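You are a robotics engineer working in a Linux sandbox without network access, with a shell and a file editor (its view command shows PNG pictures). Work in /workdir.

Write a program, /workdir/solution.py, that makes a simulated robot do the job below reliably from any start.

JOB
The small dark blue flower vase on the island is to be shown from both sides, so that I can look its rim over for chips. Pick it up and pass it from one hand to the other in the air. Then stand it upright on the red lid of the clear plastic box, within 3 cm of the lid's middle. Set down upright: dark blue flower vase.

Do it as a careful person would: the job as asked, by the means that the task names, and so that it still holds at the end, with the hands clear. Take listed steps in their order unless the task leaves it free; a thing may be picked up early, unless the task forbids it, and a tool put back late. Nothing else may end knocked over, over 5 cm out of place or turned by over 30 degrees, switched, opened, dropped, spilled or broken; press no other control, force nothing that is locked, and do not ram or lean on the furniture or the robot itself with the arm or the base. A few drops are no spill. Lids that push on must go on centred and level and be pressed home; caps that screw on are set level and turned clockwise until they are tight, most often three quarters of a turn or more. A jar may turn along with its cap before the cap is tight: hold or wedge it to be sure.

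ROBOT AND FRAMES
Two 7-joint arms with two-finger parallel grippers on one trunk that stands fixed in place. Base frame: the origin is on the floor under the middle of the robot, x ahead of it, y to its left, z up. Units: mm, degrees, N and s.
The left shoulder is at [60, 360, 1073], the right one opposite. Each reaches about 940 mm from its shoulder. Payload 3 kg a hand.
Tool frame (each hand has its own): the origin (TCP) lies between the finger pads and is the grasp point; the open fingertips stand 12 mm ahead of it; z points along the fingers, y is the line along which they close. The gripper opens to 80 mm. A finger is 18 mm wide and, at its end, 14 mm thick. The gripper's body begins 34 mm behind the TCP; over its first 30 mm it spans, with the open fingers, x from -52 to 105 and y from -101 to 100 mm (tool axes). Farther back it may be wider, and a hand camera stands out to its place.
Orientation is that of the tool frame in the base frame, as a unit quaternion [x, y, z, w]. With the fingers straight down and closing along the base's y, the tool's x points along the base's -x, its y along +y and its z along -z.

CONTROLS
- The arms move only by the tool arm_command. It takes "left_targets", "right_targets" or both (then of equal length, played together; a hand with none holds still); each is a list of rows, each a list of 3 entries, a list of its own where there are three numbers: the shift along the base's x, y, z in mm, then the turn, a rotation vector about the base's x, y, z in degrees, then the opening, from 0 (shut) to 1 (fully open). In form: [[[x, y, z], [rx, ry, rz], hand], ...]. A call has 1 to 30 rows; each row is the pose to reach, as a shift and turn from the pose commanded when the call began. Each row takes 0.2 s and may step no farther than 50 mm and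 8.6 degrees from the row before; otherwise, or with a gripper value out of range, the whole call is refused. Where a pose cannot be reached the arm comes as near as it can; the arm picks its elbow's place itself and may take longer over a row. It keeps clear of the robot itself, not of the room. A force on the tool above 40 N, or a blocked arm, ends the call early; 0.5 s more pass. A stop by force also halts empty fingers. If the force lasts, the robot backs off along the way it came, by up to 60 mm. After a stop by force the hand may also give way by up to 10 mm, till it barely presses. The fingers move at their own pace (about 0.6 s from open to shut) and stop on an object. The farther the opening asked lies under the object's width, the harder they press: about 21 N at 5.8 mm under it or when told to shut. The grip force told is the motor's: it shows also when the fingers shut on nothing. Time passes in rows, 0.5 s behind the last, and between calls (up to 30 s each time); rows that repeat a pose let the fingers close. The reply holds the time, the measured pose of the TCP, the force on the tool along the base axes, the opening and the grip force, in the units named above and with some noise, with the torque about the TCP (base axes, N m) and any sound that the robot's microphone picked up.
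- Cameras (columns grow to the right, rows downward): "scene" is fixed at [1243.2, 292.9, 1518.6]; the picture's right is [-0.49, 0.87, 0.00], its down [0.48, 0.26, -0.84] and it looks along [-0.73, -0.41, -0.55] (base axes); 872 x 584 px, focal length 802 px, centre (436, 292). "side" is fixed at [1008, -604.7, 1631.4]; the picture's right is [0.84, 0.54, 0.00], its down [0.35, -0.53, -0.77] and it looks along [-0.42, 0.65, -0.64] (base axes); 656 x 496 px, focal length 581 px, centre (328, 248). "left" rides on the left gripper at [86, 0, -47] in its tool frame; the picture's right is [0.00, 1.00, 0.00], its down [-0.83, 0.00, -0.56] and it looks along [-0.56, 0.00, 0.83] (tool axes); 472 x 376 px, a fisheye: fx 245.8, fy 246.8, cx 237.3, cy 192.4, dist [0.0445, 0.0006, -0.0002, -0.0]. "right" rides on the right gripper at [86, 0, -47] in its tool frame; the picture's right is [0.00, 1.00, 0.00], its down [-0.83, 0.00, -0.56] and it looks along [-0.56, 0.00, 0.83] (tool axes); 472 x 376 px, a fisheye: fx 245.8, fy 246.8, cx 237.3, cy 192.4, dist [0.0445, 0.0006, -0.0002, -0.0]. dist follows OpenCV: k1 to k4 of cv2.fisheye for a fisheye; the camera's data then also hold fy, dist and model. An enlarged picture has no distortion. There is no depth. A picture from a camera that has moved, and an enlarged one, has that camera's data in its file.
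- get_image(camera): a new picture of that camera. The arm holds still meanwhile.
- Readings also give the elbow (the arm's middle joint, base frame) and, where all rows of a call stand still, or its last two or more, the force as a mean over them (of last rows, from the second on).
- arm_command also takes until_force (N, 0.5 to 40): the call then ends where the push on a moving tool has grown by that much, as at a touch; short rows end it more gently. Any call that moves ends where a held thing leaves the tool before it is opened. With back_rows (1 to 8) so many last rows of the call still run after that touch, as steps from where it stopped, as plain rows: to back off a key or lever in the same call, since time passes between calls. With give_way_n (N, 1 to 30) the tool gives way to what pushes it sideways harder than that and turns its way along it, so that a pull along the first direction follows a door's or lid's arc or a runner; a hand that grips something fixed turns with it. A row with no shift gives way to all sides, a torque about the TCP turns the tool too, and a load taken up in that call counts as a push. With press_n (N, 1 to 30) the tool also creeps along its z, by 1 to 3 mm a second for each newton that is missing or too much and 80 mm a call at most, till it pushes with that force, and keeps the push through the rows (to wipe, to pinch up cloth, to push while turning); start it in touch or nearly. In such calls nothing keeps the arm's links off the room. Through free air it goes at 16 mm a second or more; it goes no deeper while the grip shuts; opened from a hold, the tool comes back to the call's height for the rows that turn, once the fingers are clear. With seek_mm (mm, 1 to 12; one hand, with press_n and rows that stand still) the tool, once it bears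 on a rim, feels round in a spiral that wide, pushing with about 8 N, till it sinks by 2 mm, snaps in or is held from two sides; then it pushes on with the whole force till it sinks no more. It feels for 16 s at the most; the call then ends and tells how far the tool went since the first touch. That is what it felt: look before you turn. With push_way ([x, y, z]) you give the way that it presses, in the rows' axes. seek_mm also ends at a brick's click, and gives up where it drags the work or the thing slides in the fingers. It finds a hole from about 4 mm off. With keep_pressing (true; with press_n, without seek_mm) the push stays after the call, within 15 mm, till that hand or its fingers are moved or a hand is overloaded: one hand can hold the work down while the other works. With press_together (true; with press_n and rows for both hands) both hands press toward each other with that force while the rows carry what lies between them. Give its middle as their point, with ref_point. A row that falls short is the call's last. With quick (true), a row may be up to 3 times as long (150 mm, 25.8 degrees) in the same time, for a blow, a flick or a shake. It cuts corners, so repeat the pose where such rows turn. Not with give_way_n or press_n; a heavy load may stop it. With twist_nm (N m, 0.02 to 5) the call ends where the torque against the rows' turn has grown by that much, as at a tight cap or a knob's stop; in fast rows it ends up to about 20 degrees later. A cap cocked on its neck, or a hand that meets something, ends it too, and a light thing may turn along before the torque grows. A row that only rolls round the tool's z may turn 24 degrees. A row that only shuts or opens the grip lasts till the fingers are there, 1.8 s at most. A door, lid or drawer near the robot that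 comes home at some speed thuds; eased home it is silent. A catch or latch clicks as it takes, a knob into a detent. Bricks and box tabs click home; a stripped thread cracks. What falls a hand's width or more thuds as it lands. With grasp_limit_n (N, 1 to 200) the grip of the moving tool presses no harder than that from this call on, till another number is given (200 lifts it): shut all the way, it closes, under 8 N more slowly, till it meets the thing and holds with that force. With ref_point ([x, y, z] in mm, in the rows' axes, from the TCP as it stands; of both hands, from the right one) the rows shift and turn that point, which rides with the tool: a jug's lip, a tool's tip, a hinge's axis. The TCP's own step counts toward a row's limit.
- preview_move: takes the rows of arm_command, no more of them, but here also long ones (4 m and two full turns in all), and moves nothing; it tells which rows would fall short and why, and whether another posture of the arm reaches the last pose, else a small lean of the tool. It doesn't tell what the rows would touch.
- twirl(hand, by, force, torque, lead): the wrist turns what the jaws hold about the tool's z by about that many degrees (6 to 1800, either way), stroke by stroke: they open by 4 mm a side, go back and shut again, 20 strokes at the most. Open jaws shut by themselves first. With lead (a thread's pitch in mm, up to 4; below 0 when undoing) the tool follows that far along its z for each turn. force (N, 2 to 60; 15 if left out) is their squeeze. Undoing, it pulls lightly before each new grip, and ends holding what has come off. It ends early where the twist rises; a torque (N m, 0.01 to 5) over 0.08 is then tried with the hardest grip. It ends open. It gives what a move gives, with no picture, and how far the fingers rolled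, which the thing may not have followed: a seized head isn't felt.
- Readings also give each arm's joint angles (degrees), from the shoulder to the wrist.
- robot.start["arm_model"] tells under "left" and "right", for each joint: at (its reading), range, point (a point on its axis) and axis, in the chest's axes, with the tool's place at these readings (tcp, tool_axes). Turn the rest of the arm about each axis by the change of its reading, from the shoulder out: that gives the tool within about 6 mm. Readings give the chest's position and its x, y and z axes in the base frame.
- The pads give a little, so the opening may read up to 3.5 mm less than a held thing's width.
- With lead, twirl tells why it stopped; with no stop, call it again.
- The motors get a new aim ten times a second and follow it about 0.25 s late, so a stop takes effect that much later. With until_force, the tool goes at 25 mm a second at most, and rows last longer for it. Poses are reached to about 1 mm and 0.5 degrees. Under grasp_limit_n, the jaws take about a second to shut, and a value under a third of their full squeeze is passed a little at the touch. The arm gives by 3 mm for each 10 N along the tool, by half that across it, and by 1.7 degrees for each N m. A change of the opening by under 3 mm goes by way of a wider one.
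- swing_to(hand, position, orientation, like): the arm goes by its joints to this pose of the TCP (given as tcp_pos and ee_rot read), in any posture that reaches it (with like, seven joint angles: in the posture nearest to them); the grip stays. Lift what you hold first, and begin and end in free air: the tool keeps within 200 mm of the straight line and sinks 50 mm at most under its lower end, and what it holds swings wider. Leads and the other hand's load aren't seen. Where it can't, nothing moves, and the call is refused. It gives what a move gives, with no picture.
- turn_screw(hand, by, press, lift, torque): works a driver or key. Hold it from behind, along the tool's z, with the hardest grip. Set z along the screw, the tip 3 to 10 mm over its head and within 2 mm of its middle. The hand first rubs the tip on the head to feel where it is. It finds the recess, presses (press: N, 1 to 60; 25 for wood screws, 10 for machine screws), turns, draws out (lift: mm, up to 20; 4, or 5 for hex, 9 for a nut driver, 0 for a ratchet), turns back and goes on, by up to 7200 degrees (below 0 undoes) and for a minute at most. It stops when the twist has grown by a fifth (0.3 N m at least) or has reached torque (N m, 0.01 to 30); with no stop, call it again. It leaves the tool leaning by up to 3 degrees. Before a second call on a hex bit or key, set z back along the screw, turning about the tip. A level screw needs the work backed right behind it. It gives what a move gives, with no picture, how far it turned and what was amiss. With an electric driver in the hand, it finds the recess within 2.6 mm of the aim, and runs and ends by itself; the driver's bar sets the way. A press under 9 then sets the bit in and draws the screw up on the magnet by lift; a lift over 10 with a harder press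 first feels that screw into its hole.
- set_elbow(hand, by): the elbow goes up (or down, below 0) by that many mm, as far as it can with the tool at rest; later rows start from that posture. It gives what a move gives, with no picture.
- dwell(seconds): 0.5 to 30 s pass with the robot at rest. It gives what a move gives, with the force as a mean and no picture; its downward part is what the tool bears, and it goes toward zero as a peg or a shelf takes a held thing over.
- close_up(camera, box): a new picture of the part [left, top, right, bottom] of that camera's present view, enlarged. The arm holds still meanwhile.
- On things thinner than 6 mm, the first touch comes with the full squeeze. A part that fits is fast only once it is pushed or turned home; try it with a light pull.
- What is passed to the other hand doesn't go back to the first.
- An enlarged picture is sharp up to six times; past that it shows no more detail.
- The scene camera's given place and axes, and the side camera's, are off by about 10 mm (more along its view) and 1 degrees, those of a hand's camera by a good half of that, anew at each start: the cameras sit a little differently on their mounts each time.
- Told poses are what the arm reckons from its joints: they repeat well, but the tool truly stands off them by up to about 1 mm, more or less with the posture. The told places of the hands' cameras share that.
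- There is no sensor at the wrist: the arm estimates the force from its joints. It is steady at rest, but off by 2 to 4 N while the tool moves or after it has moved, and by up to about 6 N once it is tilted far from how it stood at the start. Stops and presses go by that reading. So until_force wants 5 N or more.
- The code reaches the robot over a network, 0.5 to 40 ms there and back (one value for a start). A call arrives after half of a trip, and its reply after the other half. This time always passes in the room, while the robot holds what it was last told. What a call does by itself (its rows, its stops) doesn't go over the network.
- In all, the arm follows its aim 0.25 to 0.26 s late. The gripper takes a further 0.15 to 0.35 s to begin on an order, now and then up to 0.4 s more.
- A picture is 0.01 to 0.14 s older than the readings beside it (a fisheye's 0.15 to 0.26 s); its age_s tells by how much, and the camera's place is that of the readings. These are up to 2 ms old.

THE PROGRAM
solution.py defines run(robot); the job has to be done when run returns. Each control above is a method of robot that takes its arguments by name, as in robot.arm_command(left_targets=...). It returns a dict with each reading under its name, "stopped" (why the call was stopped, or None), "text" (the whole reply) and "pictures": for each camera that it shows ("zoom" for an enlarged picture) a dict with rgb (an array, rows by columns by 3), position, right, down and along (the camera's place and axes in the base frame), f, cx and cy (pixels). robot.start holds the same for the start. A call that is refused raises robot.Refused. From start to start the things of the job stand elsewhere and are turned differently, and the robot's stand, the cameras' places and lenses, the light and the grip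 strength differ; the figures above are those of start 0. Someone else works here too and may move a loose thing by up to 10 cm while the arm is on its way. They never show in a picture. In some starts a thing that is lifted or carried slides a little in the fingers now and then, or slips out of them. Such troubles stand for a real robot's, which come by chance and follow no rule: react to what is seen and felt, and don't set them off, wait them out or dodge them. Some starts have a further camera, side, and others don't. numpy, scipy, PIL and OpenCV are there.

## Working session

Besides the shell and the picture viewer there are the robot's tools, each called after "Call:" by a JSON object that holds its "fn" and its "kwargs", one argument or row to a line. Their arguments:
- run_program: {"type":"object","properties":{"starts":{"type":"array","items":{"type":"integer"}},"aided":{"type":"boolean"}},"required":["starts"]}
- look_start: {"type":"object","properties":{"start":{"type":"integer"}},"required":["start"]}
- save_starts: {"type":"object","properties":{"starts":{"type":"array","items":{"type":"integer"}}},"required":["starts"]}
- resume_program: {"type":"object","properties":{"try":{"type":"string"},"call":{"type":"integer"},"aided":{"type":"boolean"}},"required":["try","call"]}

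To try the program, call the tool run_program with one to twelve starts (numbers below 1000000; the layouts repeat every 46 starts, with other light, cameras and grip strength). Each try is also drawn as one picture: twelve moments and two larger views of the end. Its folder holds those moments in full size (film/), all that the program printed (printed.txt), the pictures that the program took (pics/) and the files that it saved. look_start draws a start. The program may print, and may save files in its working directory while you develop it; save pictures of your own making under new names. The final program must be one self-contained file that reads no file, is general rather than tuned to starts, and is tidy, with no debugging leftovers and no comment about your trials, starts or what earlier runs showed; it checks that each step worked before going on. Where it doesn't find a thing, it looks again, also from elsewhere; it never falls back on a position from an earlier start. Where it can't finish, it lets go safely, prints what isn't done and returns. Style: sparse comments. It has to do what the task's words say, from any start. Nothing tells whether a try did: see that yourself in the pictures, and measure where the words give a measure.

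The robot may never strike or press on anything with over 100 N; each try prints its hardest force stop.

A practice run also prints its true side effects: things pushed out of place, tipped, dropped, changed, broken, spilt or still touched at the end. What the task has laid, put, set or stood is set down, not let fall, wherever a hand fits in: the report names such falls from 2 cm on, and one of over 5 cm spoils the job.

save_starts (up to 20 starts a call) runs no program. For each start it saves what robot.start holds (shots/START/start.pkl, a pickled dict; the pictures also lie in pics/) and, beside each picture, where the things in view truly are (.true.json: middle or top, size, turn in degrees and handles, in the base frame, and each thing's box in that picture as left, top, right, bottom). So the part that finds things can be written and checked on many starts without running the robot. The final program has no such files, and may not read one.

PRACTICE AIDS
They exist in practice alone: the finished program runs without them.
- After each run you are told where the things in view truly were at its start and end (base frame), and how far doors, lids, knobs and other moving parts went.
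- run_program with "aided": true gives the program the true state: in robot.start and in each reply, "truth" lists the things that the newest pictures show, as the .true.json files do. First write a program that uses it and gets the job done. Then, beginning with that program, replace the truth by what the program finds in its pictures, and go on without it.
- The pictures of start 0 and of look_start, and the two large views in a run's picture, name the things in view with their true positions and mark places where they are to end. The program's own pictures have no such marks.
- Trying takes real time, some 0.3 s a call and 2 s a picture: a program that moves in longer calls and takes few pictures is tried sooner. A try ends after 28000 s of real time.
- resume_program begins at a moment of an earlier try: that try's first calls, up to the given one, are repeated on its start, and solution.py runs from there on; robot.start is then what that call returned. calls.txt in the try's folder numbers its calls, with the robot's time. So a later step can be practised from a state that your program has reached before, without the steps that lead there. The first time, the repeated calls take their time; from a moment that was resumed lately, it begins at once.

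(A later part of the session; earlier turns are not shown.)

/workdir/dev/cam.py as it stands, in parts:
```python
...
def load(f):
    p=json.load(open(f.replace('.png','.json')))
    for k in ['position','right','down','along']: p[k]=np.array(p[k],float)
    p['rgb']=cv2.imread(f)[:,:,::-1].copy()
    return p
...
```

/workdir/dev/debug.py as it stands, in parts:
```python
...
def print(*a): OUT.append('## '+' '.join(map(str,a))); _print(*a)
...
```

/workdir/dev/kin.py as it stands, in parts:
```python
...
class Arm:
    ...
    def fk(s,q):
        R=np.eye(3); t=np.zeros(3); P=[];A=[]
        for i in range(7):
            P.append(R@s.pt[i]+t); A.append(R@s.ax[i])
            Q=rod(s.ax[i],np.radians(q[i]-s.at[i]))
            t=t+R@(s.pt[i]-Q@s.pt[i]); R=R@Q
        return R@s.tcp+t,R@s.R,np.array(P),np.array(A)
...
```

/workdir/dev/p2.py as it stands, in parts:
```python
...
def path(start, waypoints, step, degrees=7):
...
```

```bash
cd /workdir; cut -c1-230 runs/012_start9/out.txt | tail -40; echo; grep -n -B3 -A3 "fell short" runs/012_start2/out.txt runs/012_start15/out.txt | cut -c1-250
```

```text
  t48.8 right 3 [792.5, 87.8, 1051.1] w 28.7 32.0 F [-0.2, -2.3, -0.3] elb 1204.0 T ([793.0, 87.0, 1028.0], 0, -112.0) 
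  t50.4 left 3 [792.4, 88.0, 1075.1] w 33.7 32.0 F [-2.1, -1.6, 0.6] elb 1267.1 T ([793.0, 87.0, 1027.0], 0, -112.0) 
  t51.7 left 3 [792.5, 88.1, 1075.0] w 42.6 32.0 F [-1.8, -1.3, 0.6] elb 1267.1 T ([793.0, 87.0, 1027.0], 0, -112.0) 
  t53.2 left 3 [792.5, 88.1, 1075.0] w 79.5 32.0 F [-2.1, -1.4, 0.5] elb 1267.1 T ([793.0, 87.0, 1027.0], 0, -112.0) 
  t54.7 left 5 [777.4, 205.3, 1141.4] w 79.5 32.0 F [0.4, 1.2, -0.3] elb 1302.0 T ([793.0, 87.0, 1027.0], 0, -112.0) 
    search bright 1 [793.3, 85.8, 999.2] tilt 1.5 0.56
sense_held 0.3s ('[793.0, 86.4, 1026.7] tilt 2 hd -83', 'h 81.6', 'T', ([793.0, 87.0, 1027.0], 0, -112.0))
    search pale 9 [646.0, -146.0, 983.2] tilt 0.0 0.03
follow_lid 0.3s ([720.9, -145.9, 983.2], ([720.0, -148.0, 973.0], 0, -90.0))
reaches 0.0s ('right', 5, True)
  t57.7 right 4 [780.1, 46.9, 1050.2] w 79.5 32.0 F [0.5, 0.0, 0.7] elb 1236.9 T ([780.0, 46.0, 1027.0], 0, -113.0) 
  t59.0 right 4 [762.6, -8.2, 1051.5] w 79.5 32.0 F [1.0, -0.5, 0.9] elb 1270.1 T ([763.0, -8.0, 1028.0], 1, -114.0) 
  t60.5 right 5 [750.5, -48.9, 1087.0] w 79.5 32.0 F [1.7, -2.1, -1.8] elb 1300.9 T ([751.0, -49.0, 1064.0], 0, -115.0) 
  t61.9 right 4 [733.5, -104.8, 1086.6] w 79.5 32.0 F [-0.2, -2.1, -1.8] elb 1318.9 T ([733.0, -105.0, 1063.0], 1, -116.0) 
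  t63.0 right 3 [720.5, -145.0, 1085.8] w 79.5 32.0 F [0.8, -1.5, -1.5] elb 1330.1 T ([720.0, -145.0, 1063.0], 1, -117.0) 
    search bright 1 [720.9, -147.2, 1034.1] tilt 0.8 0.60
sense_held 0.2s ('[721.0, -146.8, 1061.6] tilt 1 hd -87', 'h 81.6', 'T', ([721.0, -145.0, 1062.0], 1, -117.0))
    search pale 9 [722.2, -147.5, 983.0] tilt 0.0 0.58
follow_lid 0.3s ([722.2, -147.5, 983.2], ([720.0, -148.0, 973.0], 0, -90.0))
  t66.0 right 4 [720.8, -145.1, 1068.6] w 79.5 32.0 F [-0.7, -1.9, -0.4] elb 1323.9 T ([721.0, -145.0, 1045.0], 1, -117.0) 
  t68.1 right 3 [720.7, -145.0, 1067.3] w 79.5 32.0 F [-0.2, -2.2, -0.7] elb 1323.9 T ([721.0, -145.0, 1044.0], 1, -117.0) 
  t69.2 right 3 [721.0, -144.7, 1065.5] w 79.5 32.0 F [-0.3, -1.8, -0.1] elb 1322.8 T ([721.0, -145.0, 1042.0], 1, -117.0) 
  t70.3 right 3 [720.6, -144.7, 1064.3] w 79.5 32.0 F [-0.2, -1.4, -1.0] elb 1322.8 T ([721.0, -145.0, 1041.0], 1, -117.0) 
  t71.5 right 3 [720.7, -144.7, 1062.6] w 79.5 32.0 F [-0.2, -0.9, -0.1] elb 1321.9 T ([721.0, -145.0, 1039.0], 1, -117.0) 
  t72.6 right 3 [721.1, -144.8, 1061.2] w 79.5 32.0 F [-0.4, -0.7, 0.1] elb 1322.0 T ([721.0, -145.0, 1038.0], 1, -117.0) 
  t73.7 right 3 [720.8, -144.8, 1059.5] w 79.5 32.0 F [0.1, -1.0, 0.2] elb 1321.0 T ([721.0, -145.0, 1036.0], 1, -117.0) 
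  t74.8 right 3 [720.8, -144.6, 1059.2] w 79.5 32.0 F [0.0, -0.9, 4.3] elb 1321.0 T ([721.0, -144.0, 1036.0], 1, -117.0) 
  t76.0 right 3 [720.6, -144.5, 1059.1] w 79.5 32.0 F [0.4, 0.3, 6.1] elb 1320.9 T ([720.0, -144.0, 1036.0], 1, -117.0) 
set_down 0.0s ('[721.0, -146.8, 1061.6] tilt 1 hd -87', 'T', ([720.0, -144.0, 1036.0], 1, -117.0))
  t78.1 right 3 [720.8, -144.5, 1059.2] w 79.5 37.0 F [-0.4, -1.6, 1.5] elb 1321.1 T ([723.0, -145.0, 1036.0], 0, -118.0) 
  t79.5 right 3 [720.8, -144.4, 1059.2] w 79.5 46.2 F [-0.5, -1.2, 1.2] elb 1321.1 T ([727.0, -145.0, 1036.0], 0, -118.0) 
  t81.0 right 3 [720.8, -144.4, 1059.2] w 79.5 79.9 F [-0.2, -1.8, 0.7] elb 1321.1 T ([734.0, -146.0, 1036.0], 0, -120.0) 
  t82.5 left 5 [767.6, 274.8, 1174.4] w 79.5 79.9 F [-0.2, 0.3, -1.9] elb 1310.1 T ([734.0, -146.0, 1036.0], 0, -120.0) 
  t84.6 right 7 [706.2, -213.9, 1167.6] w 79.5 79.9 F [0.2, -3.2, -0.2] elb 1356.9 T ([734.0, -146.0, 1036.0], 0, -120.0) 
  t88.7 left 18 [571.7, 83.1, 1225.7] w 79.5 79.9 F [-0.1, 2.1, -1.9] elb 1382.2 T ([734.0, -146.0, 1036.0], 0, -120.0) 
  t92.8 right 18 [570.9, -377.0, 1225.3] w 79.5 79.9 F [0.7, 0.5, -0.9] elb 1397.9 T ([734.0, -146.0, 1036.0], 0, -120.0) 
find_lid 1.2s 0.7
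find_vase 2.6s ('[731.6, -146.0, 1037.4] tilt 0 hd -5', 0.84)
survey 4.2s (('[731.6, -146.0, 1037.4] tilt 0 hd -5', 'T', ([734.0, -146.0, 1036.0], 0, -120.0)), [718.2, -148.7, 983.3], ([720.0, -148.0, 973.0], 0, -90.0))
## Done: the vase went from hand to hand and stands on the lid.

runs/012_start2/out.txt-66-  t78.9 left 5 [800.8, 178.6, 1171.7] w 79.8 79.7 F [3.1, -2.6, -1.6] elb 1288.0 T ([819.0, -261.0, 1036.0], 0, -108.0) 
runs/012_start2/out.txt-67-  t80.8 right 7 [803.0, -332.1, 1167.0] w 79.8 79.7 F [-1.3, -1.6, -0.4] elb 1277.9 T ([819.0, -261.0, 1036.0], 0, -108.0) 
runs/012_start2/out.txt-68-  t84.0 left 18 [713.8, 42.0, 1203.6] w 79.8 79.7 F [0.5, -1.2, -0.1] elb 1205.0 T ([819.0, -261.0, 1036.0], 0, -108.0) 
runs/012_start2/out.txt:69:## Looking from here, as the left hand fell short.
runs/012_start2/out.txt-70-  t86.7 right 18 [749.5, -397.0, 1188.6] w 79.8 79.7 F [-2.8, -1.1, 1.3] elb 1175.0 T ([819.0, -261.0, 1036.0], 0, -108.0) 
runs/012_start2/out.txt:71:## Looking from here, as the right hand fell short.
runs/012_start2/out.txt-72-find_lid 1.3s 0.6
runs/012_start2/out.txt-73-find_vase 2.7s ('[817.5, -263.7, 1034.2] tilt 0 hd -0', 0.72)
runs/012_start2/out.txt-74-survey 4.4s (('[817.5, -263.7, 1034.2] tilt 0 hd -0', 'T', ([819.0, -261.0, 1036.0], 0, -108.0)), [818.7, -262.0, 980.0], ([820.0, -260.0, 973.0], 0, -90.0))
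--
runs/012_start15/out.txt-69-  t82.1 left 5 [808.1, 277.0, 1174.0] w 79.9 79.9 F [1.2, -3.0, -2.2] elb 1239.9 T ([864.0, -147.0, 1036.0], 0, -125.0) 
runs/012_start15/out.txt-70-  t84.2 right 7 [845.9, -214.1, 1167.0] w 79.9 79.9 F [-1.3, -1.6, -0.2] elb 1266.0 T ([864.0, -147.0, 1036.0], 0, -125.0) 
runs/012_start15/out.txt-71-  t86.0 left 17 [774.9, 217.6, 1188.8] w 79.9 79.9 F [0.7, -2.9, -0.5] elb 1167.1 T ([864.0, -147.0, 1036.0], 0, -125.0) 
runs/012_start15/out.txt:72:## Looking from here, as the left hand fell short.
runs/012_start15/out.txt-73-  t88.5 right 19 [783.0, -285.2, 1189.2] w 79.9 79.9 F [-1.5, 0.2, -1.1] elb 1177.8 T ([864.0, -147.0, 1036.0], 0, -125.0) 
runs/012_start15/out.txt:74:## Looking from here, as the right hand fell short.
runs/012_start15/out.txt-75-find_lid 1.1s 0.68
runs/012_start15/out.txt-76-find_vase 2.6s ('[864.1, -146.2, 1036.7] tilt 0 hd 2', 0.78)
runs/012_start15/out.txt-77-survey 4.1s (('[864.1, -146.2, 1036.7] tilt 0 hd 2', 'T', ([864.0, -147.0, 1036.0], 0, -125.0)), [863.1, -150.3, 982.6], ([865.0, -150.0, 973.0], 0, -90.0))
```

```bash
cd /workdir; for d in runs/011_* runs/012_*; do echo $d; grep -A3 "^set_down" $d/out.txt | sed -e 's/elb.*T (/T (/' | cut -c1-150; done
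```

```text
runs/011_start1
set_down 0.0s ('[820.2, -231.9, 1060.3] tilt 1 hd -84', 'T', ([820.0, -232.0, 1036.0], 0, -119.0))
  t93.4 right 3 [819.8, -229.5, 1058.1] w 79.7 37.4 F [2.4, 4.7, -1.6] T ([817.0, -231.0, 1036.0], 0, -118.0) 
  t94.7 right 3 [819.8, -229.5, 1058.1] w 79.7 46.3 F [4.5, 5.0, -1.6] T ([817.0, -231.0, 1036.0], 0, -118.0) 
  t96.2 right 3 [819.8, -229.5, 1058.1] w 79.7 79.9 F [3.8, 5.3, -1.9] T ([817.0, -231.0, 1036.0], 0, -118.0) 
runs/011_start17
set_down 0.0s ('[673.7, -200.0, 1062.0] tilt 1 hd -79', 'T', ([675.0, -197.0, 1036.0], 2, -100.0))
  t80.8 right 3 [674.3, -198.7, 1067.6] w 79.6 32.0 F [2.6, -2.0, -0.9] T ([672.0, -197.0, 1036.0], 0, -100.0) 
  t82.3 right 3 [674.3, -198.7, 1067.5] w 79.6 40.9 F [2.6, -2.2, -1.3] T ([672.0, -197.0, 1036.0], 0, -100.0) 
  t83.8 right 3 [674.3, -198.7, 1067.6] w 79.6 80.0 F [2.7, -2.0, -1.4] T ([672.0, -197.0, 1036.0], 0, -100.0) 
runs/011_start21
set_down 0.0s ('[770.1, 51.5, 1064.7] tilt 2 hd -85', 'T', ([769.0, 55.0, 1036.0], 1, -135.0))
  t81.5 right 3 [768.7, 54.6, 1054.5] w 79.5 39.9 F [0.2, 1.5, -0.9] T ([770.0, 55.0, 1036.0], 0, -135.0) 
  t82.8 right 3 [768.8, 54.6, 1054.5] w 79.5 48.9 F [0.2, 2.0, -1.1] T ([770.0, 55.0, 1036.0], 0, -135.0) 
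  t84.1 right 3 [768.8, 54.6, 1054.5] w 79.5 79.8 F [0.1, 2.2, -1.3] T ([770.0, 55.0, 1036.0], 0, -135.0) 
runs/011_start3
set_down 0.0s ('[773.8, 28.7, 1062.8] tilt 2 hd -87', 'T', ([772.0, 30.0, 1036.0], 1, -127.0))
  t81.6 right 3 [772.1, 32.4, 1066.2] w 79.8 31.6 F [-1.9, -1.5, 0.0] T ([772.0, 31.0, 1036.0], 0, -127.0) 
  t83.1 right 3 [772.1, 32.4, 1066.2] w 79.8 40.8 F [-2.1, -1.6, 0.1] T ([772.0, 31.0, 1036.0], 0, -127.0) 
  t84.6 right 3 [772.1, 32.4, 1066.2] w 79.8 79.6 F [-1.8, -1.6, 0.0] T ([772.0, 31.0, 1036.0], 0, -127.0) 
runs/011_start5
set_down 0.0s ('[721.0, -13.2, 1065.1] tilt 1 hd -89', 'T', ([720.0, -13.0, 1036.0], 1, -128.0))
  t80.4 right 3 [720.4, -10.3, 1059.5] w 80.0 36.1 F [-0.4, 4.1, -4.6] T ([720.0, -12.0, 1036.0], 0, -128.0) 
  t81.7 right 3 [720.4, -10.3, 1059.5] w 80.0 45.1 F [0.0, 3.9, -4.5] T ([720.0, -12.0, 1036.0], 0, -128.0) 
  t83.2 right 3 [720.4, -10.3, 1059.5] w 80.0 80.0 F [0.0, 3.5, -4.9] T ([720.0, -12.0, 1036.0], 0, -128.0) 
runs/011_start7
set_down 0.0s ('[769.3, -75.0, 1063.4] tilt 2 hd -94', 'T', ([768.0, -73.0, 1036.0], 2, -134.0))
  t89.7 right 3 [768.8, -70.3, 1067.0] w 80.0 31.9 F [-1.0, 1.6, 0.2] T ([766.0, -72.0, 1036.0], 0, -134.0) 
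  t91.2 right 3 [768.8, -70.3, 1066.9] w 80.0 40.9 F [-0.7, 1.5, 0.2] T ([766.0, -72.0, 1036.0], 0, -134.0) 
  t92.7 right 3 [768.8, -70.3, 1066.9] w 80.0 80.0 F [-0.6, 1.5, 0.1] T ([766.0, -72.0, 1036.0], 0, -134.0) 
runs/012_start0
set_down 0.0s ('[805.8, -151.2, 1062.8] tilt 1 hd -90', 'T', ([806.0, -148.0, 1036.0], 1, -108.0))
  t89.7 right 3 [806.1, -148.0, 1067.7] w 79.7 31.6 F [0.2, 4.4, -2.0] T ([809.0, -148.0, 1036.0], 1, -113.0) 
  t91.0 right 3 [806.1, -148.0, 1067.7] w 79.7 40.5 F [-0.2, 4.2, -2.1] T ([810.0, -148.0, 1036.0], 0, -113.0) 
  t92.7 right 3 [806.1, -148.0, 1067.7] w 79.7 79.7 F [0.2, 4.3, -2.0] T ([810.0, -148.0, 1036.0], 0, -113.0) 
runs/012_start10
set_down 0.0s ('[769.6, 10.3, 1066.4] tilt 0 hd -88', 'T', ([769.0, 11.0, 1036.0], 1, -125.0))
  t91.4 right 3 [770.1, 14.8, 1068.1] w 80.1 30.8 F [-2.1, 0.5, 0.6] T ([769.0, 12.0, 1036.0], 0, -125.0) 
  t93.0 right 3 [770.1, 14.8, 1068.1] w 80.1 39.8 F [-1.8, 0.5, 0.8] T ([769.0, 12.0, 1036.0], 0, -125.0) 
  t94.5 right 3 [770.1, 14.8, 1068.1] w 80.1 79.7 F [-1.8, 0.5, 0.6] T ([769.0, 12.0, 1036.0], 0, -125.0) 
runs/012_start11
set_down 0.0s ('[723.2, -198.1, 1062.6] tilt 1 hd -80', 'T', ([722.0, -197.0, 1036.0], 0, -100.0))
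  t91.2 right 3 [722.5, -194.9, 1059.5] w 79.8 36.4 F [-0.4, 0.2, -2.0] T ([722.0, -196.0, 1036.0], 0, -100.0) 
  t92.5 right 3 [722.5, -194.9, 1059.6] w 79.8 45.2 F [-0.6, 0.2, -2.1] T ([722.0, -196.0, 1036.0], 0, -100.0) 
  t94.2 right 3 [722.5, -194.9, 1059.6] w 79.8 80.1 F [-0.6, 0.1, -2.1] T ([722.0, -196.0, 1036.0], 0, -100.0) 
runs/012_start12
set_down 0.0s ('[820.3, -87.7, 1059.3] tilt 1 hd -87', 'T', ([820.0, -86.0, 1036.0], 2, -125.0))
  t79.5 right 3 [819.3, -86.3, 1067.3] w 79.5 31.4 F [0.6, -2.6, 0.5] T ([821.0, -85.0, 1036.0], 0, -125.0) 
  t81.0 right 3 [819.3, -86.3, 1067.4] w 79.5 40.3 F [0.5, -2.5, 0.3] T ([821.0, -85.0, 1036.0], 0, -125.0) 
  t82.7 right 3 [819.3, -86.3, 1067.4] w 79.5 80.0 F [0.8, -2.4, 0.2] T ([821.0, -85.0, 1036.0], 0, -125.0) 
runs/012_start13
set_down 0.0s ('[718.3, -3.4, 1063.5] tilt 1 hd -87', 'T', ([720.0, -1.0, 1036.0], 2, -127.0))
  t78.5 right 3 [719.9, -1.7, 1068.2] w 79.6 31.2 F [2.9, 1.8, 0.8] T ([720.0, 1.0, 1036.0], 0, -127.0) 
  t79.8 right 3 [719.9, -1.7, 1068.2] w 79.6 40.2 F [3.7, 2.1, 0.8] T ([720.0, 1.0, 1036.0], 0, -127.0) 
  t81.5 right 3 [719.9, -1.7, 1068.2] w 79.6 80.0 F [2.5, 2.7, 0.7] T ([720.0, 1.0, 1036.0], 0, -127.0) 
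runs/012_start14
set_down 0.0s ('[718.3, -123.7, 1060.9] tilt 1 hd -87', 'T', ([720.0, -124.0, 1036.0], 1, -121.0))
  t124.2 right 3 [718.6, -121.3, 1067.6] w 79.7 31.8 F [-2.1, 2.5, -2.3] T ([717.0, -123.0, 1036.0], 0, -119.0) 
  t125.7 right 3 [718.6, -121.3, 1067.6] w 79.7 40.8 F [-1.6, 2.0, -3.4] T ([716.0, -122.0, 1036.0], 0, -119.0) 
  t127.2 right 3 [718.6, -121.3, 1067.6] w 79.7 79.7 F [-1.9, 1.9, -4.1] T ([716.0, -122.0, 1036.0], 0, -119.0) 
runs/012_start15
set_down 0.0s ('[865.1, -148.8, 1061.6] tilt 1 hd -91', 'T', ([864.0, -147.0, 1036.0], 1, -125.0))
  t77.8 right 3 [864.5, -146.5, 1058.7] w 79.9 36.7 F [-2.0, -1.4, -1.2] T ([864.0, -147.0, 1036.0], 0, -125.0) 
  t79.1 right 3 [864.5, -146.5, 1058.7] w 79.9 45.7 F [-2.1, -1.4, -1.2] T ([864.0, -147.0, 1036.0], 0, -125.0) 
  t80.6 right 3 [864.5, -146.4, 1058.7] w 79.9 79.9 F [-2.0, -1.5, -1.2] T ([864.0, -147.0, 1036.0], 0, -125.0) 
runs/012_start2
set_down 0.0s ('[817.5, -264.6, 1060.3] tilt 1 hd -86', 'T', ([817.0, -261.0, 1036.0], 1, -107.0))
  t74.1 right 3 [816.8, -262.9, 1064.2] w 79.8 31.7 F [-0.9, -2.3, 2.0] T ([819.0, -261.0, 1036.0], 0, -108.0) 
  t75.6 right 3 [816.8, -262.9, 1064.3] w 79.8 40.7 F [-1.4, -2.1, 2.1] T ([819.0, -261.0, 1036.0], 0, -108.0) 
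  t77.4 right 3 [816.8, -262.9, 1064.3] w 79.8 79.7 F [-1.4, -2.3, 2.0] T ([819.0, -261.0, 1036.0], 0, -108.0) 
runs/012_start4
set_down 0.0s ('[772.7, -145.8, 1062.9] tilt 0 hd -90', 'T', ([772.0, -144.0, 1036.0], 1, -129.0))
  t135.0 right 3 [772.5, -142.4, 1068.7] w 80.0 30.8 F [1.6, 0.4, -1.9] T ([771.0, -142.0, 1036.0], 0, -129.0) 
  t136.6 right 3 [772.5, -142.4, 1068.8] w 80.0 40.2 F [2.0, 0.9, -1.8] T ([771.0, -142.0, 1036.0], 0, -129.0) 
  t138.1 right 3 [772.5, -142.4, 1068.8] w 80.0 80.0 F [1.6, 1.0, -2.8] T ([771.0, -142.0, 1036.0], 0, -129.0) 
runs/012_start6
set_down 0.0s ('[768.5, -64.8, 1062.2] tilt 1 hd -94', 'T', ([769.0, -63.0, 1036.0], 2, -131.0))
  t76.3 right 3 [769.5, -62.4, 1059.3] w 79.7 37.2 F [2.4, 5.3, -0.4] T ([769.0, -62.0, 1036.0], 0, -131.0) 
  t77.9 right 3 [769.5, -62.4, 1059.3] w 79.7 46.2 F [2.5, 5.4, -0.2] T ([769.0, -62.0, 1036.0], 0, -131.0) 
  t79.4 right 3 [769.5, -62.4, 1059.3] w 79.7 80.0 F [2.6, 5.5, -0.2] T ([769.0, -62.0, 1036.0], 0, -131.0) 
runs/012_start8
set_down 0.0s ('[818.9, -73.9, 1062.7] tilt 1 hd -85', 'T', ([819.0, -73.0, 1036.0], 1, -123.0))
  t87.8 right 3 [818.8, -72.3, 1057.7] w 79.6 38.2 F [-1.1, 0.2, 0.0] T ([819.0, -72.0, 1036.0], 0, -123.0) 
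  t89.1 right 3 [818.8, -72.3, 1057.7] w 79.6 47.2 F [-1.0, 0.3, 0.2] T ([819.0, -72.0, 1036.0], 0, -123.0) 
  t90.6 right 3 [818.8, -72.2, 1057.7] w 79.6 79.9 F [-1.0, 0.2, 0.2] T ([819.0, -72.0, 1036.0], 0, -123.0) 
runs/012_start9
set_down 0.0s ('[721.0, -146.8, 1061.6] tilt 1 hd -87', 'T', ([720.0, -144.0, 1036.0], 1, -117.0))
  t78.1 right 3 [720.8, -144.5, 1059.2] w 79.5 37.0 F [-0.4, -1.6, 1.5] T ([723.0, -145.0, 1036.0], 0, -118.0) 
  t79.5 right 3 [720.8, -144.4, 1059.2] w 79.5 46.2 F [-0.5, -1.2, 1.2] T ([727.0, -145.0, 1036.0], 0, -118.0) 
  t81.0 right 3 [720.8, -144.4, 1059.2] w 79.5 79.9 F [-0.2, -1.8, 0.7] T ([734.0, -146.0, 1036.0], 0, -120.0) 
```

View /workdir/runs/012_start9/film.png

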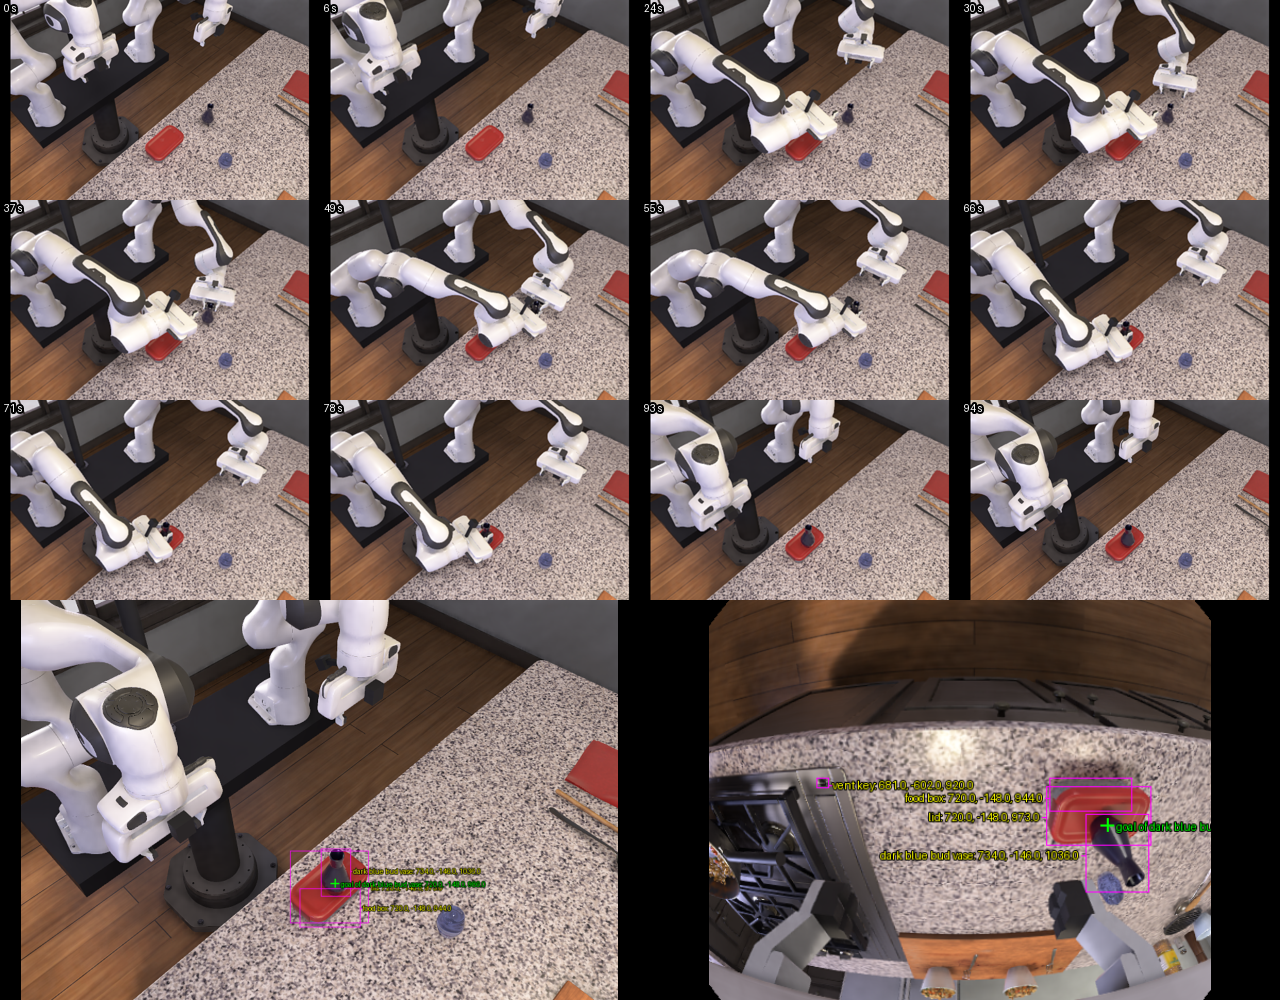

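```bash
cd /workdir; cat dev/kin.py | head -60; grep -n -B6 -A2 "Looking again" runs/012_start14/out.txt | cut -c1-220; for d in runs/011_* runs/012_*; do echo -n "$d: "; grep "^sense_held" $d/out.txt | sed -e "s/.*'h \([0-9.]*\)'.*/\1/" | tr '\n' ' '; echo; done
```

```text
import pickle,numpy as np
from scipy.spatial.transform import Rotation as Rot
def rod(a,t):
    K=np.array([[0,-a[2],a[1]],[a[2],0,-a[0]],[-a[1],a[0],0]])
    return np.eye(3)+np.sin(t)*K+(1-np.cos(t))*K@K
class Arm:
    def __init__(s,start,hand):
        m=start['arm_model'][hand]
        C=np.array(start['chest axes']).T; o=np.array(start['chest position'])
        s.at=np.array(m['at']); s.rng=np.array(m['range'])
        s.pt=np.array(m['point'])@C.T+o; s.ax=np.array(m['axis'])@C.T
        s.ax/=np.linalg.norm(s.ax,axis=1)[:,None]
        s.tcp=C@m['tcp']+o; s.R=C@np.array(m['tool_axes']).T
    def fk(s,q):
        R=np.eye(3); t=np.zeros(3); P=[];A=[]
        for i in range(7):
            P.append(R@s.pt[i]+t); A.append(R@s.ax[i])
            Q=rod(s.ax[i],np.radians(q[i]-s.at[i]))
            t=t+R@(s.pt[i]-Q@s.pt[i]); R=R@Q
        return R@s.tcp+t,R@s.R,np.array(P),np.array(A)
    def ik(s,p,R,q,n=60,pull=None):
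        q=np.array(q,float)
        for i in range(n):
            p0,R0,P,A=s.fk(q)
            e=np.r_[(p-p0)/300,Rot.from_matrix(R@R0.T).as_rotvec()]
            J=np.vstack([np.cross(A,p0-P).T/300,A.T])
            Ji=J.T@np.linalg.inv(J@J.T+1e-3*np.eye(6))
            d=Ji@e
            if i<n-12:
                u=(q-s.rng.mean(1))/(np.ptp(s.rng,axis=1)/2)
                d+=(np.eye(7)-Ji@J)@(-0.3*u**5)
            d*=min(1,0.3/np.abs(d).max())
            q=np.clip(q+np.degrees(d),s.rng[:,0]+2,s.rng[:,1]-2)
        return q,np.linalg.norm(e)*300
def tool(az,t,up):
    a,t=np.radians([az,t])
    z=np.array([np.cos(a)*np.cos(t),np.sin(a)*np.cos(t),-np.sin(t)])
    y=np.array([-np.sin(a),np.cos(a),0])*(-1 if up else 1)
    return np.stack([np.cross(y,z),y,z],1)
if __name__=='__main__':
    st=pickle.load(open('shots/0/start.pkl','rb'))
    L,Rr=Arm(st,'left'),Arm(st,'right')
    rs=np.random.RandomState(0)
    def best(arm,p,R):
        out=[]
        for k in range(10):
            q0=arm.at+rs.randn(7)*[20,15,20,15,70,30,70]*(k>0); q0=np.clip(q0,arm.rng[:,0],arm.rng[:,1])
            q,e=arm.ik(np.array(p,float),R,q0)
            if e<1:
                P=arm.fk(q)[2]
                if P[3][2]>1100: out.append((np.minimum(q-arm.rng[:,0],arm.rng[:,1]-q).min(),q,P))
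        if not out: return 'none'
        m,q,P=max(out,key=lambda x:x[0])
        return f'm{m:.0f} {np.round(q).astype(int)} elbow {P[3].round()} wrist {P[4].round()}'
    for p in [(717,50),(810,300),(921,150)]:
        for az in [0,-20,-40,-60,-80]:
            print('pick',p,az,best(L,[*p,1014],tool(az,32,False)))
    for x in [680,750,820]:
      for y in [0,100]:
        print('hoL',x,y,best(L,[x,y,1090],tool(-82,32,False)))
25-    search bright 1 [758.7, 124.9, 945.4] tilt 0.0 0.59
26-follow_lid 0.0s ([718.6, -123.8, 983.6], ([720.0, -125.0, 973.0], 0, -90.0))
27-track 0.2s ('[758.7, 124.9, 973.0] tilt 0 hd -59', 'T', ([760.0, 125.0, 972.0], 0, -90.0))
28-  t33.5 left 4 [759.0, 124.7, 1019.9] w 80.1 80.1 F [-1.6, 2.2, 0.4] elb 1315.1 T ([760.0, 125.0, 972.0], 0, -90.0) 
29-  t35.2 left 3 [758.9, 124.5, 1019.6] w 28.9 80.1 F [-1.3, 1.9, 0.2] elb 1315.1 T ([760.0, 125.0, 972.0], 1, -90.0) 
30-  t37.2 left 5 [777.9, 122.2, 1044.2] w 0.0 80.1 F [-1.5, 0.4, -0.3] elb 1284.1 T ([762.0, 128.0, 972.0], 0, -87.0) stopped in row 5 (left hand): the held thing left the tool; the commanded pose i
31:## Looking again, as the left hand was stopped: stopped in row 5 (left hand): the held thing left the tool; the commanded pose is now the measured one.
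32-  t39.0 left 3 [777.8, 122.2, 1044.1] w 80.1 80.1 F [-1.6, 0.4, -0.1] elb 1284.1 T ([762.0, 128.0, 972.0], 0, -87.0) 
33-  t41.1 left 8 [763.3, 190.4, 1175.5] w 80.1 80.1 F [-1.1, 1.3, -1.2] elb 1331.0 T ([762.0, 128.0, 972.0], 0, -87.0) 
runs/011_start1: 103.1 82.1 81.9 
runs/011_start17: 104.5 85.5 87.5 89.7 90.0 
runs/011_start21: 99.6 76.9 76.5 
runs/011_start3: 105.6 90.1 89.5 
runs/011_start5: 107.3 82.9 82.9 
runs/011_start7: 109.0 86.8 85.9 
runs/012_start0: 105.1 90.2 89.7 
runs/012_start10: 109.8 92.9 89.5 
runs/012_start11: 105.2 82.3 82.0 
runs/012_start12: 104.7 91.1 91.3 
runs/012_start13: 105.6 92.4 92.2 
runs/012_start14: 104.8 80.9 87.4 90.2 
runs/012_start15: 104.9 81.4 81.6 
runs/012_start2: 98.9 89.2 88.6 
runs/012_start4: 104.8 81.3 91.8 91.0 
runs/012_start6: 104.1 80.8 81.2 
runs/012_start8: 103.0 80.0 79.8 
runs/012_start9: 104.7 81.6 81.6 
```

```bash
cd /workdir; python3 - <<'E'
import pickle,numpy as np,sys
sys.path.insert(0,'dev')
from kin import *
st=pickle.load(open('shots/1/start.pkl','rb'))
L=Arm(st,'left');R=Arm(st,'right')
print(L.rng.tolist())
for d in ['011_start1','012_start15','012_start2']:
  print(d)
  log=pickle.load(open(f'runs/{d}/log.pkl','rb'))['log']
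  for c,cam,pic,s in log:
    if c in('track','sense_held'):
        A=L if cam=='left' else R
        q=s[cam+'_joint angles']; P=A.fk(q)[2]
        print(c,cam,s[cam+'_tcp_pos'],q,'elb',s[cam+'_elbow'],'wrist',P[5].round(), 'd',np.linalg.norm(P[5]-A.pt[1]).round())
E
grep -n "left" runs/011_start1/out.txt | cut -c1-200 | sed -n 1,30p
```

```text
[[-164.0, 164.0], [-99.0, 99.0], [-164.0, 164.0], [6.0, 174.0], [-164.0, 164.0], [-33.0, 179.0], [-209.0, 119.0]]
011_start1
track left [796.7, 131.0, 1164.1] [5.4, 23.8, 3.8, 92.6, 97.8, 54.1, 63.1] elb [262.0, 336.2, 1329.0] wrist [ 637.  274. 1232.] d 605.0
track left [796.7, 131.0, 1164.2] [5.4, 23.8, 3.8, 92.6, 97.8, 54.1, 63.1] elb [262.0, 336.2, 1329.0] wrist [ 637.  274. 1232.] d 605.0
track left [821.5, 97.4, 1099.8] [7.0, 33.4, 5.4, 86.3, 100.7, 51.7, 58.4] elb [300.3, 323.0, 1292.1] wrist [ 666.  242. 1174.] d 625.0
track left [830.2, 79.5, 1036.8] [7.5, 40.5, 6.7, 83.1, 103.4, 50.9, 53.1] elb [324.1, 315.1, 1260.0] wrist [ 679.  225. 1118.] d 635.0
track left [830.2, 79.5, 1036.8] [7.5, 40.5, 6.7, 83.1, 103.4, 50.9, 53.1] elb [324.1, 315.1, 1260.0] wrist [ 679.  225. 1118.] d 635.0
track left [840.7, 68.8, 1164.4] [12.3, 32.7, 4.5, 79.1, 100.7, 40.7, 66.0] elb [293.1, 303.0, 1294.0] wrist [ 665.  192. 1229.] d 646.0
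track left [861.5, 37.8, 1099.6] [13.7, 42.6, 6.0, 71.5, 103.3, 38.8, 61.7] elb [324.0, 287.0, 1250.0] wrist [ 688.  161. 1170.] d 666.0
track left [872.2, 20.5, 1037.2] [14.1, 50.8, 7.2, 65.8, 105.2, 38.8, 57.5] elb [344.9, 278.1, 1210.0] wrist [ 703.  147. 1113.] d 678.0
track left [889.3, -6.6, 1023.2] [17.0, 59.0, 6.4, 54.0, 103.0, 36.3, 61.7] elb [356.9, 260.0, 1165.0] wrist [ 717.  119. 1093.] d 699.0
sense_held left [823.9, 8.6, 1073.4] [38.0, 57.0, -43.8, 65.7, 121.2, 84.4, 71.2] elb [329.9, 222.0, 1195.1] wrist [ 717.  197. 1131.] d 679.0
sense_held right [815.4, -61.2, 1075.9] [6.0, 45.4, 5.1, 72.0, 90.0, 71.3, 62.9] elb [339.9, -323.1, 1236.0] wrist [ 713. -254. 1134.] d 664.0
sense_held left [809.8, 125.0, 1140.6] [34.1, 46.9, -48.0, 75.5, 114.5, 94.9, 71.2] elb [317.0, 260.0, 1249.1] wrist [ 703.  314. 1197.] d 656.0
sense_held right [825.1, 8.5, 1049.1] [11.1, 53.5, 7.0, 62.1, 90.1, 65.5, 64.4] elb [355.1, -292.1, 1195.0] wrist [ 722. -183. 1105.] d 686.0
sense_held left [810.0, 125.2, 1141.3] [34.0, 46.8, -47.9, 75.4, 114.3, 94.9, 71.3] elb [316.9, 261.1, 1249.1] wrist [ 703.  314. 1198.] d 656.0
sense_held right [819.8, -229.7, 1084.7] [-6.1, 43.4, 1.4, 74.0, 86.2, 84.4, 62.0] elb [335.9, -387.1, 1246.0] wrist [ 713. -420. 1143.] d 660.0
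012_start15
track left [833.1, 207.7, 1165.1] [0.2, 26.8, 3.1, 88.2, 96.9, 53.8, 65.0] elb [276.0, 355.1, 1317.8] wrist [ 659.  333. 1231.] d 619.0
track left [857.0, 176.2, 1100.6] [2.0, 35.5, 4.8, 82.9, 100.2, 50.7, 60.0] elb [310.0, 344.9, 1282.9] wrist [ 685.  300. 1173.] d 636.0
track left [867.8, 159.2, 1038.1] [2.3, 42.9, 6.1, 79.2, 102.6, 50.7, 54.8] elb [335.1, 340.0, 1249.0] wrist [ 701.  287. 1116.] d 646.0
track left [883.3, 132.8, 1024.0] [4.5, 47.9, 6.6, 72.8, 102.8, 47.9, 56.0] elb [348.3, 327.9, 1224.1] wrist [ 715.  259. 1101.] d 663.0
sense_held left [808.4, 88.4, 1074.5] [3.4, 47.6, 4.5, 67.5, 82.6, 79.4, 65.9] elb [348.1, 336.2, 1226.1] wrist [ 728.  288. 1138.] d 675.0
sense_held right [790.8, 20.6, 1076.6] [9.3, 41.2, 13.1, 79.1, 96.1, 54.6, 57.4] elb [321.9, -298.0, 1258.2] wrist [ 670. -158. 1141.] d 646.0
sense_held left [808.4, 207.2, 1140.8] [-5.8, 43.4, 2.8, 65.8, 79.6, 90.3, 70.6] elb [336.0, 384.1, 1245.9] wrist [ 725.  408. 1198.] d 678.0
sense_held right [808.3, 87.4, 1050.1] [15.6, 52.4, 13.6, 64.2, 94.4, 49.3, 60.6] elb [343.0, -261.1, 1202.1] wrist [ 685.  -90. 1111.] d 682.0
sense_held left [808.4, 206.9, 1140.6] [-5.9, 43.4, 2.9, 65.8, 79.6, 90.3, 70.6] elb [336.0, 384.1, 1245.9] wrist [ 725.  408. 1198.] d 678.0
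sense_held right [864.7, -147.3, 1085.6] [-1.5, 48.5, 8.0, 66.3, 88.9, 68.4, 65.9] elb [350.9, -356.0, 1221.1] wrist [ 733. -322. 1137.] d 677.0
012_start2
track left [801.2, 105.4, 1162.6] [10.5, 26.1, -0.2, 89.5, 98.6, 55.2, 64.2] elb [269.9, 322.0, 1320.0] wrist [ 646.  253. 1229.] d 615.0
track left [801.2, 105.4, 1162.5] [10.5, 26.1, -0.2, 89.5, 98.6, 55.2, 64.2] elb [269.9, 322.0, 1320.0] wrist [ 646.  253. 1229.] d 615.0
track left [825.0, 68.3, 1097.7] [12.0, 35.8, 1.7, 82.8, 102.0, 52.0, 59.7] elb [305.9, 304.9, 1281.1] wrist [ 672.  216. 1170.] d 636.0
track left [833.0, 50.2, 1035.4] [13.9, 42.8, 0.9, 79.4, 105.4, 52.1, 55.1] elb [327.0, 292.8, 1249.0] wrist [ 684.  198. 1114.] d 645.0
track left [845.8, 22.4, 1021.6] [15.7, 48.1, 1.4, 72.5, 105.2, 49.7, 56.5] elb [338.9, 280.0, 1222.8] wrist [ 695.  171. 1098.] d 663.0
sense_held left [824.1, -8.1, 1072.0] [14.7, 50.7, 0.9, 62.6, 90.5, 65.9, 68.1] elb [347.1, 283.1, 1209.2] wrist [ 718.  181. 1133.] d 685.0
sense_held right [815.1, -76.9, 1073.8] [3.7, 44.9, 6.7, 73.2, 88.7, 71.6, 62.3] elb [340.1, -332.1, 1238.9] wrist [ 713. -268. 1133.] d 662.0
sense_held left [809.1, 110.2, 1138.3] [7.4, 38.2, -3.0, 74.4, 88.8, 76.6, 68.5] elb [319.0, 331.0, 1269.9] wrist [ 704.  299. 1199.] d 659.0
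sense_held right [824.5, -7.7, 1047.9] [10.1, 52.1, 6.2, 64.5, 90.7, 66.7, 63.5] elb [353.9, -299.1, 1202.0] wrist [ 721. -199. 1106.] d 681.0
sense_held left [809.1, 110.2, 1138.3] [7.3, 38.2, -2.9, 74.4, 88.8, 76.6, 68.5] elb [319.0, 331.0, 1269.9] wrist [ 704.  299. 1199.] d 659.0
sense_held right [816.6, -263.3, 1091.4] [-8.3, 41.4, 0.6, 76.6, 87.2, 85.2, 62.1] elb [328.1, -398.1, 1256.1] wrist [ 703. -449. 1148.] d 653.0
1:  t2.1 left 2 [551.8, 236.1, 1301.9] w 79.9 79.9 F [-0.9, -0.9, -1.2] elb 1397.0 T ([860.0, 16.0, 972.0], 0, -90.0) 
7:reaches 0.0s ('left', 5, True)
9:reaches 0.0s ('left', 6, True)
10:plan 0.0s ('[854.8, 16.0, 971.1] tilt 0 hd -63', 'grasp', [0.99, 0.0, -0.14], [0.0, 0.0, 74.0], Meeting(spot=array([824.        ,   8.        , 913.64328293]), headings={'left': -83, 'right': 83}),
12:  t24.5 left 20 [797.1, 131.2, 1163.9] w 79.9 79.9 F [-0.8, -0.2, -0.8] elb 1329.1 T ([860.0, 16.0, 972.0], 0, -90.0) 
18:  t28.2 left 4 [821.4, 97.0, 1100.7] w 79.9 79.9 F [-1.2, 1.0, -1.3] elb 1292.1 T ([860.0, 16.0, 972.0], 0, -90.0) 
22:  t30.6 left 4 [830.1, 79.4, 1037.5] w 79.9 79.9 F [-0.8, -0.1, -1.8] elb 1260.0 T ([909.0, -40.0, 972.0], 0, -90.0) 
28:  t35.0 left 3 [812.6, 114.1, 1112.6] w 79.9 79.9 F [1.0, -1.1, -3.2] elb 1304.1 T ([909.0, -40.0, 972.0], 0, -90.0) 
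29:reaches 0.0s ('left', 5, False)
30:reaches 0.0s ('left', 5, False)
31:reaches 0.0s ('left', 5, True)
33:reaches 0.0s ('left', 7, True)
34:plan 0.0s ('[911.1, -39.3, 971.1] tilt 0 hd -57', 'grasp', [0.99, 0.0, -0.14], [0.0, 0.0, 74.0], Meeting(spot=array([824.        ,   8.        , 913.64328293]), headings={'left': -83, 'right': 83})
36:  t36.6 left 2 [841.4, 70.0, 1164.5] w 79.9 79.9 F [-0.6, -0.4, -1.3] elb 1294.9 T ([909.0, -40.0, 972.0], 0, -90.0) 
40:  t39.8 left 4 [861.5, 37.8, 1099.6] w 79.9 79.9 F [-0.6, 0.2, -1.2] elb 1250.0 T ([909.0, -40.0, 972.0], 0, -90.0) 
44:  t42.4 left 4 [872.3, 20.4, 1037.2] w 79.9 79.9 F [-1.0, -0.7, 0.1] elb 1208.9 T ([909.0, -40.0, 972.0], 0, -90.0) 
48:  t44.6 left 3 [889.2, -6.7, 1022.9] w 79.9 79.9 F [-1.3, 0.2, -1.7] elb 1165.0 T ([909.0, -40.0, 972.0], 0, -90.0) 
52:  t47.9 left 4 [906.9, -39.7, 1017.3] w 79.9 79.9 F [0.6, -1.1, -1.0] elb 1053.9 T ([909.0, -40.0, 972.0], 0, -90.0) 
53:  t49.8 left 3 [907.2, -39.1, 1017.3] w 28.6 79.9 F [-0.2, -0.1, -0.9] elb 1055.1 T ([908.0, -40.0, 972.0], 1, -90.0) 
54:  t51.8 left 5 [876.0, -18.0, 1043.7] w 28.6 79.9 F [2.1, -0.9, -1.6] elb 1151.2 T ([877.0, -20.0, 998.0], 0, -101.0) 
55:  t53.0 left 4 [824.4, 8.2, 1042.0] w 28.6 79.9 F [0.3, 0.3, -3.0] elb 1183.8 T ([825.0, 7.0, 996.0], 1, -116.0) 
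57:  t56.1 left 2 [823.9, 8.5, 1073.6] w 28.6 79.9 F [0.8, -0.9, -3.4] elb 1195.1 T ([824.0, 7.0, 1028.0], 1, -116.0) 
62:  t64.0 left 3 [824.0, 8.5, 1073.4] w 33.6 32.3 F [-1.5, -0.9, -1.5] elb 1195.1 T ([824.0, 7.0, 1026.0], 2, -118.0) 
63:  t65.3 left 3 [824.0, 8.5, 1073.4] w 42.6 32.3 F [-1.1, -0.9, -1.8] elb 1195.1 T ([824.0, 7.0, 1027.0], 2, -118.0) 
64:  t66.8 left 3 [824.0, 8.5, 1073.4] w 79.7 32.3 F [-0.9, -0.2, -1.5] elb 1195.1 T ([824.0, 7.0, 1027.0], 2, -118.0) 
65:  t69.1 left 5 [809.8, 124.9, 1140.6] w 79.7 32.3 F [-0.5, -0.4, -3.5] elb 1249.1 T ([824.0, 6.0, 1027.0], 2, -118.0) 
94:  t97.7 left 5 [801.2, 194.4, 1172.7] w 79.7 79.9 F [1.2, -0.8, -1.1] elb 1266.9 T ([817.0, -231.0, 1036.0], 0, -118.0) 
96:  t105.4 left 18 [670.7, -0.7, 1224.0] w 79.7 79.9 F [-1.1, 0.3, 0.3] elb 1258.9 T ([817.0, -231.0, 1036.0], 0, -118.0) 
```

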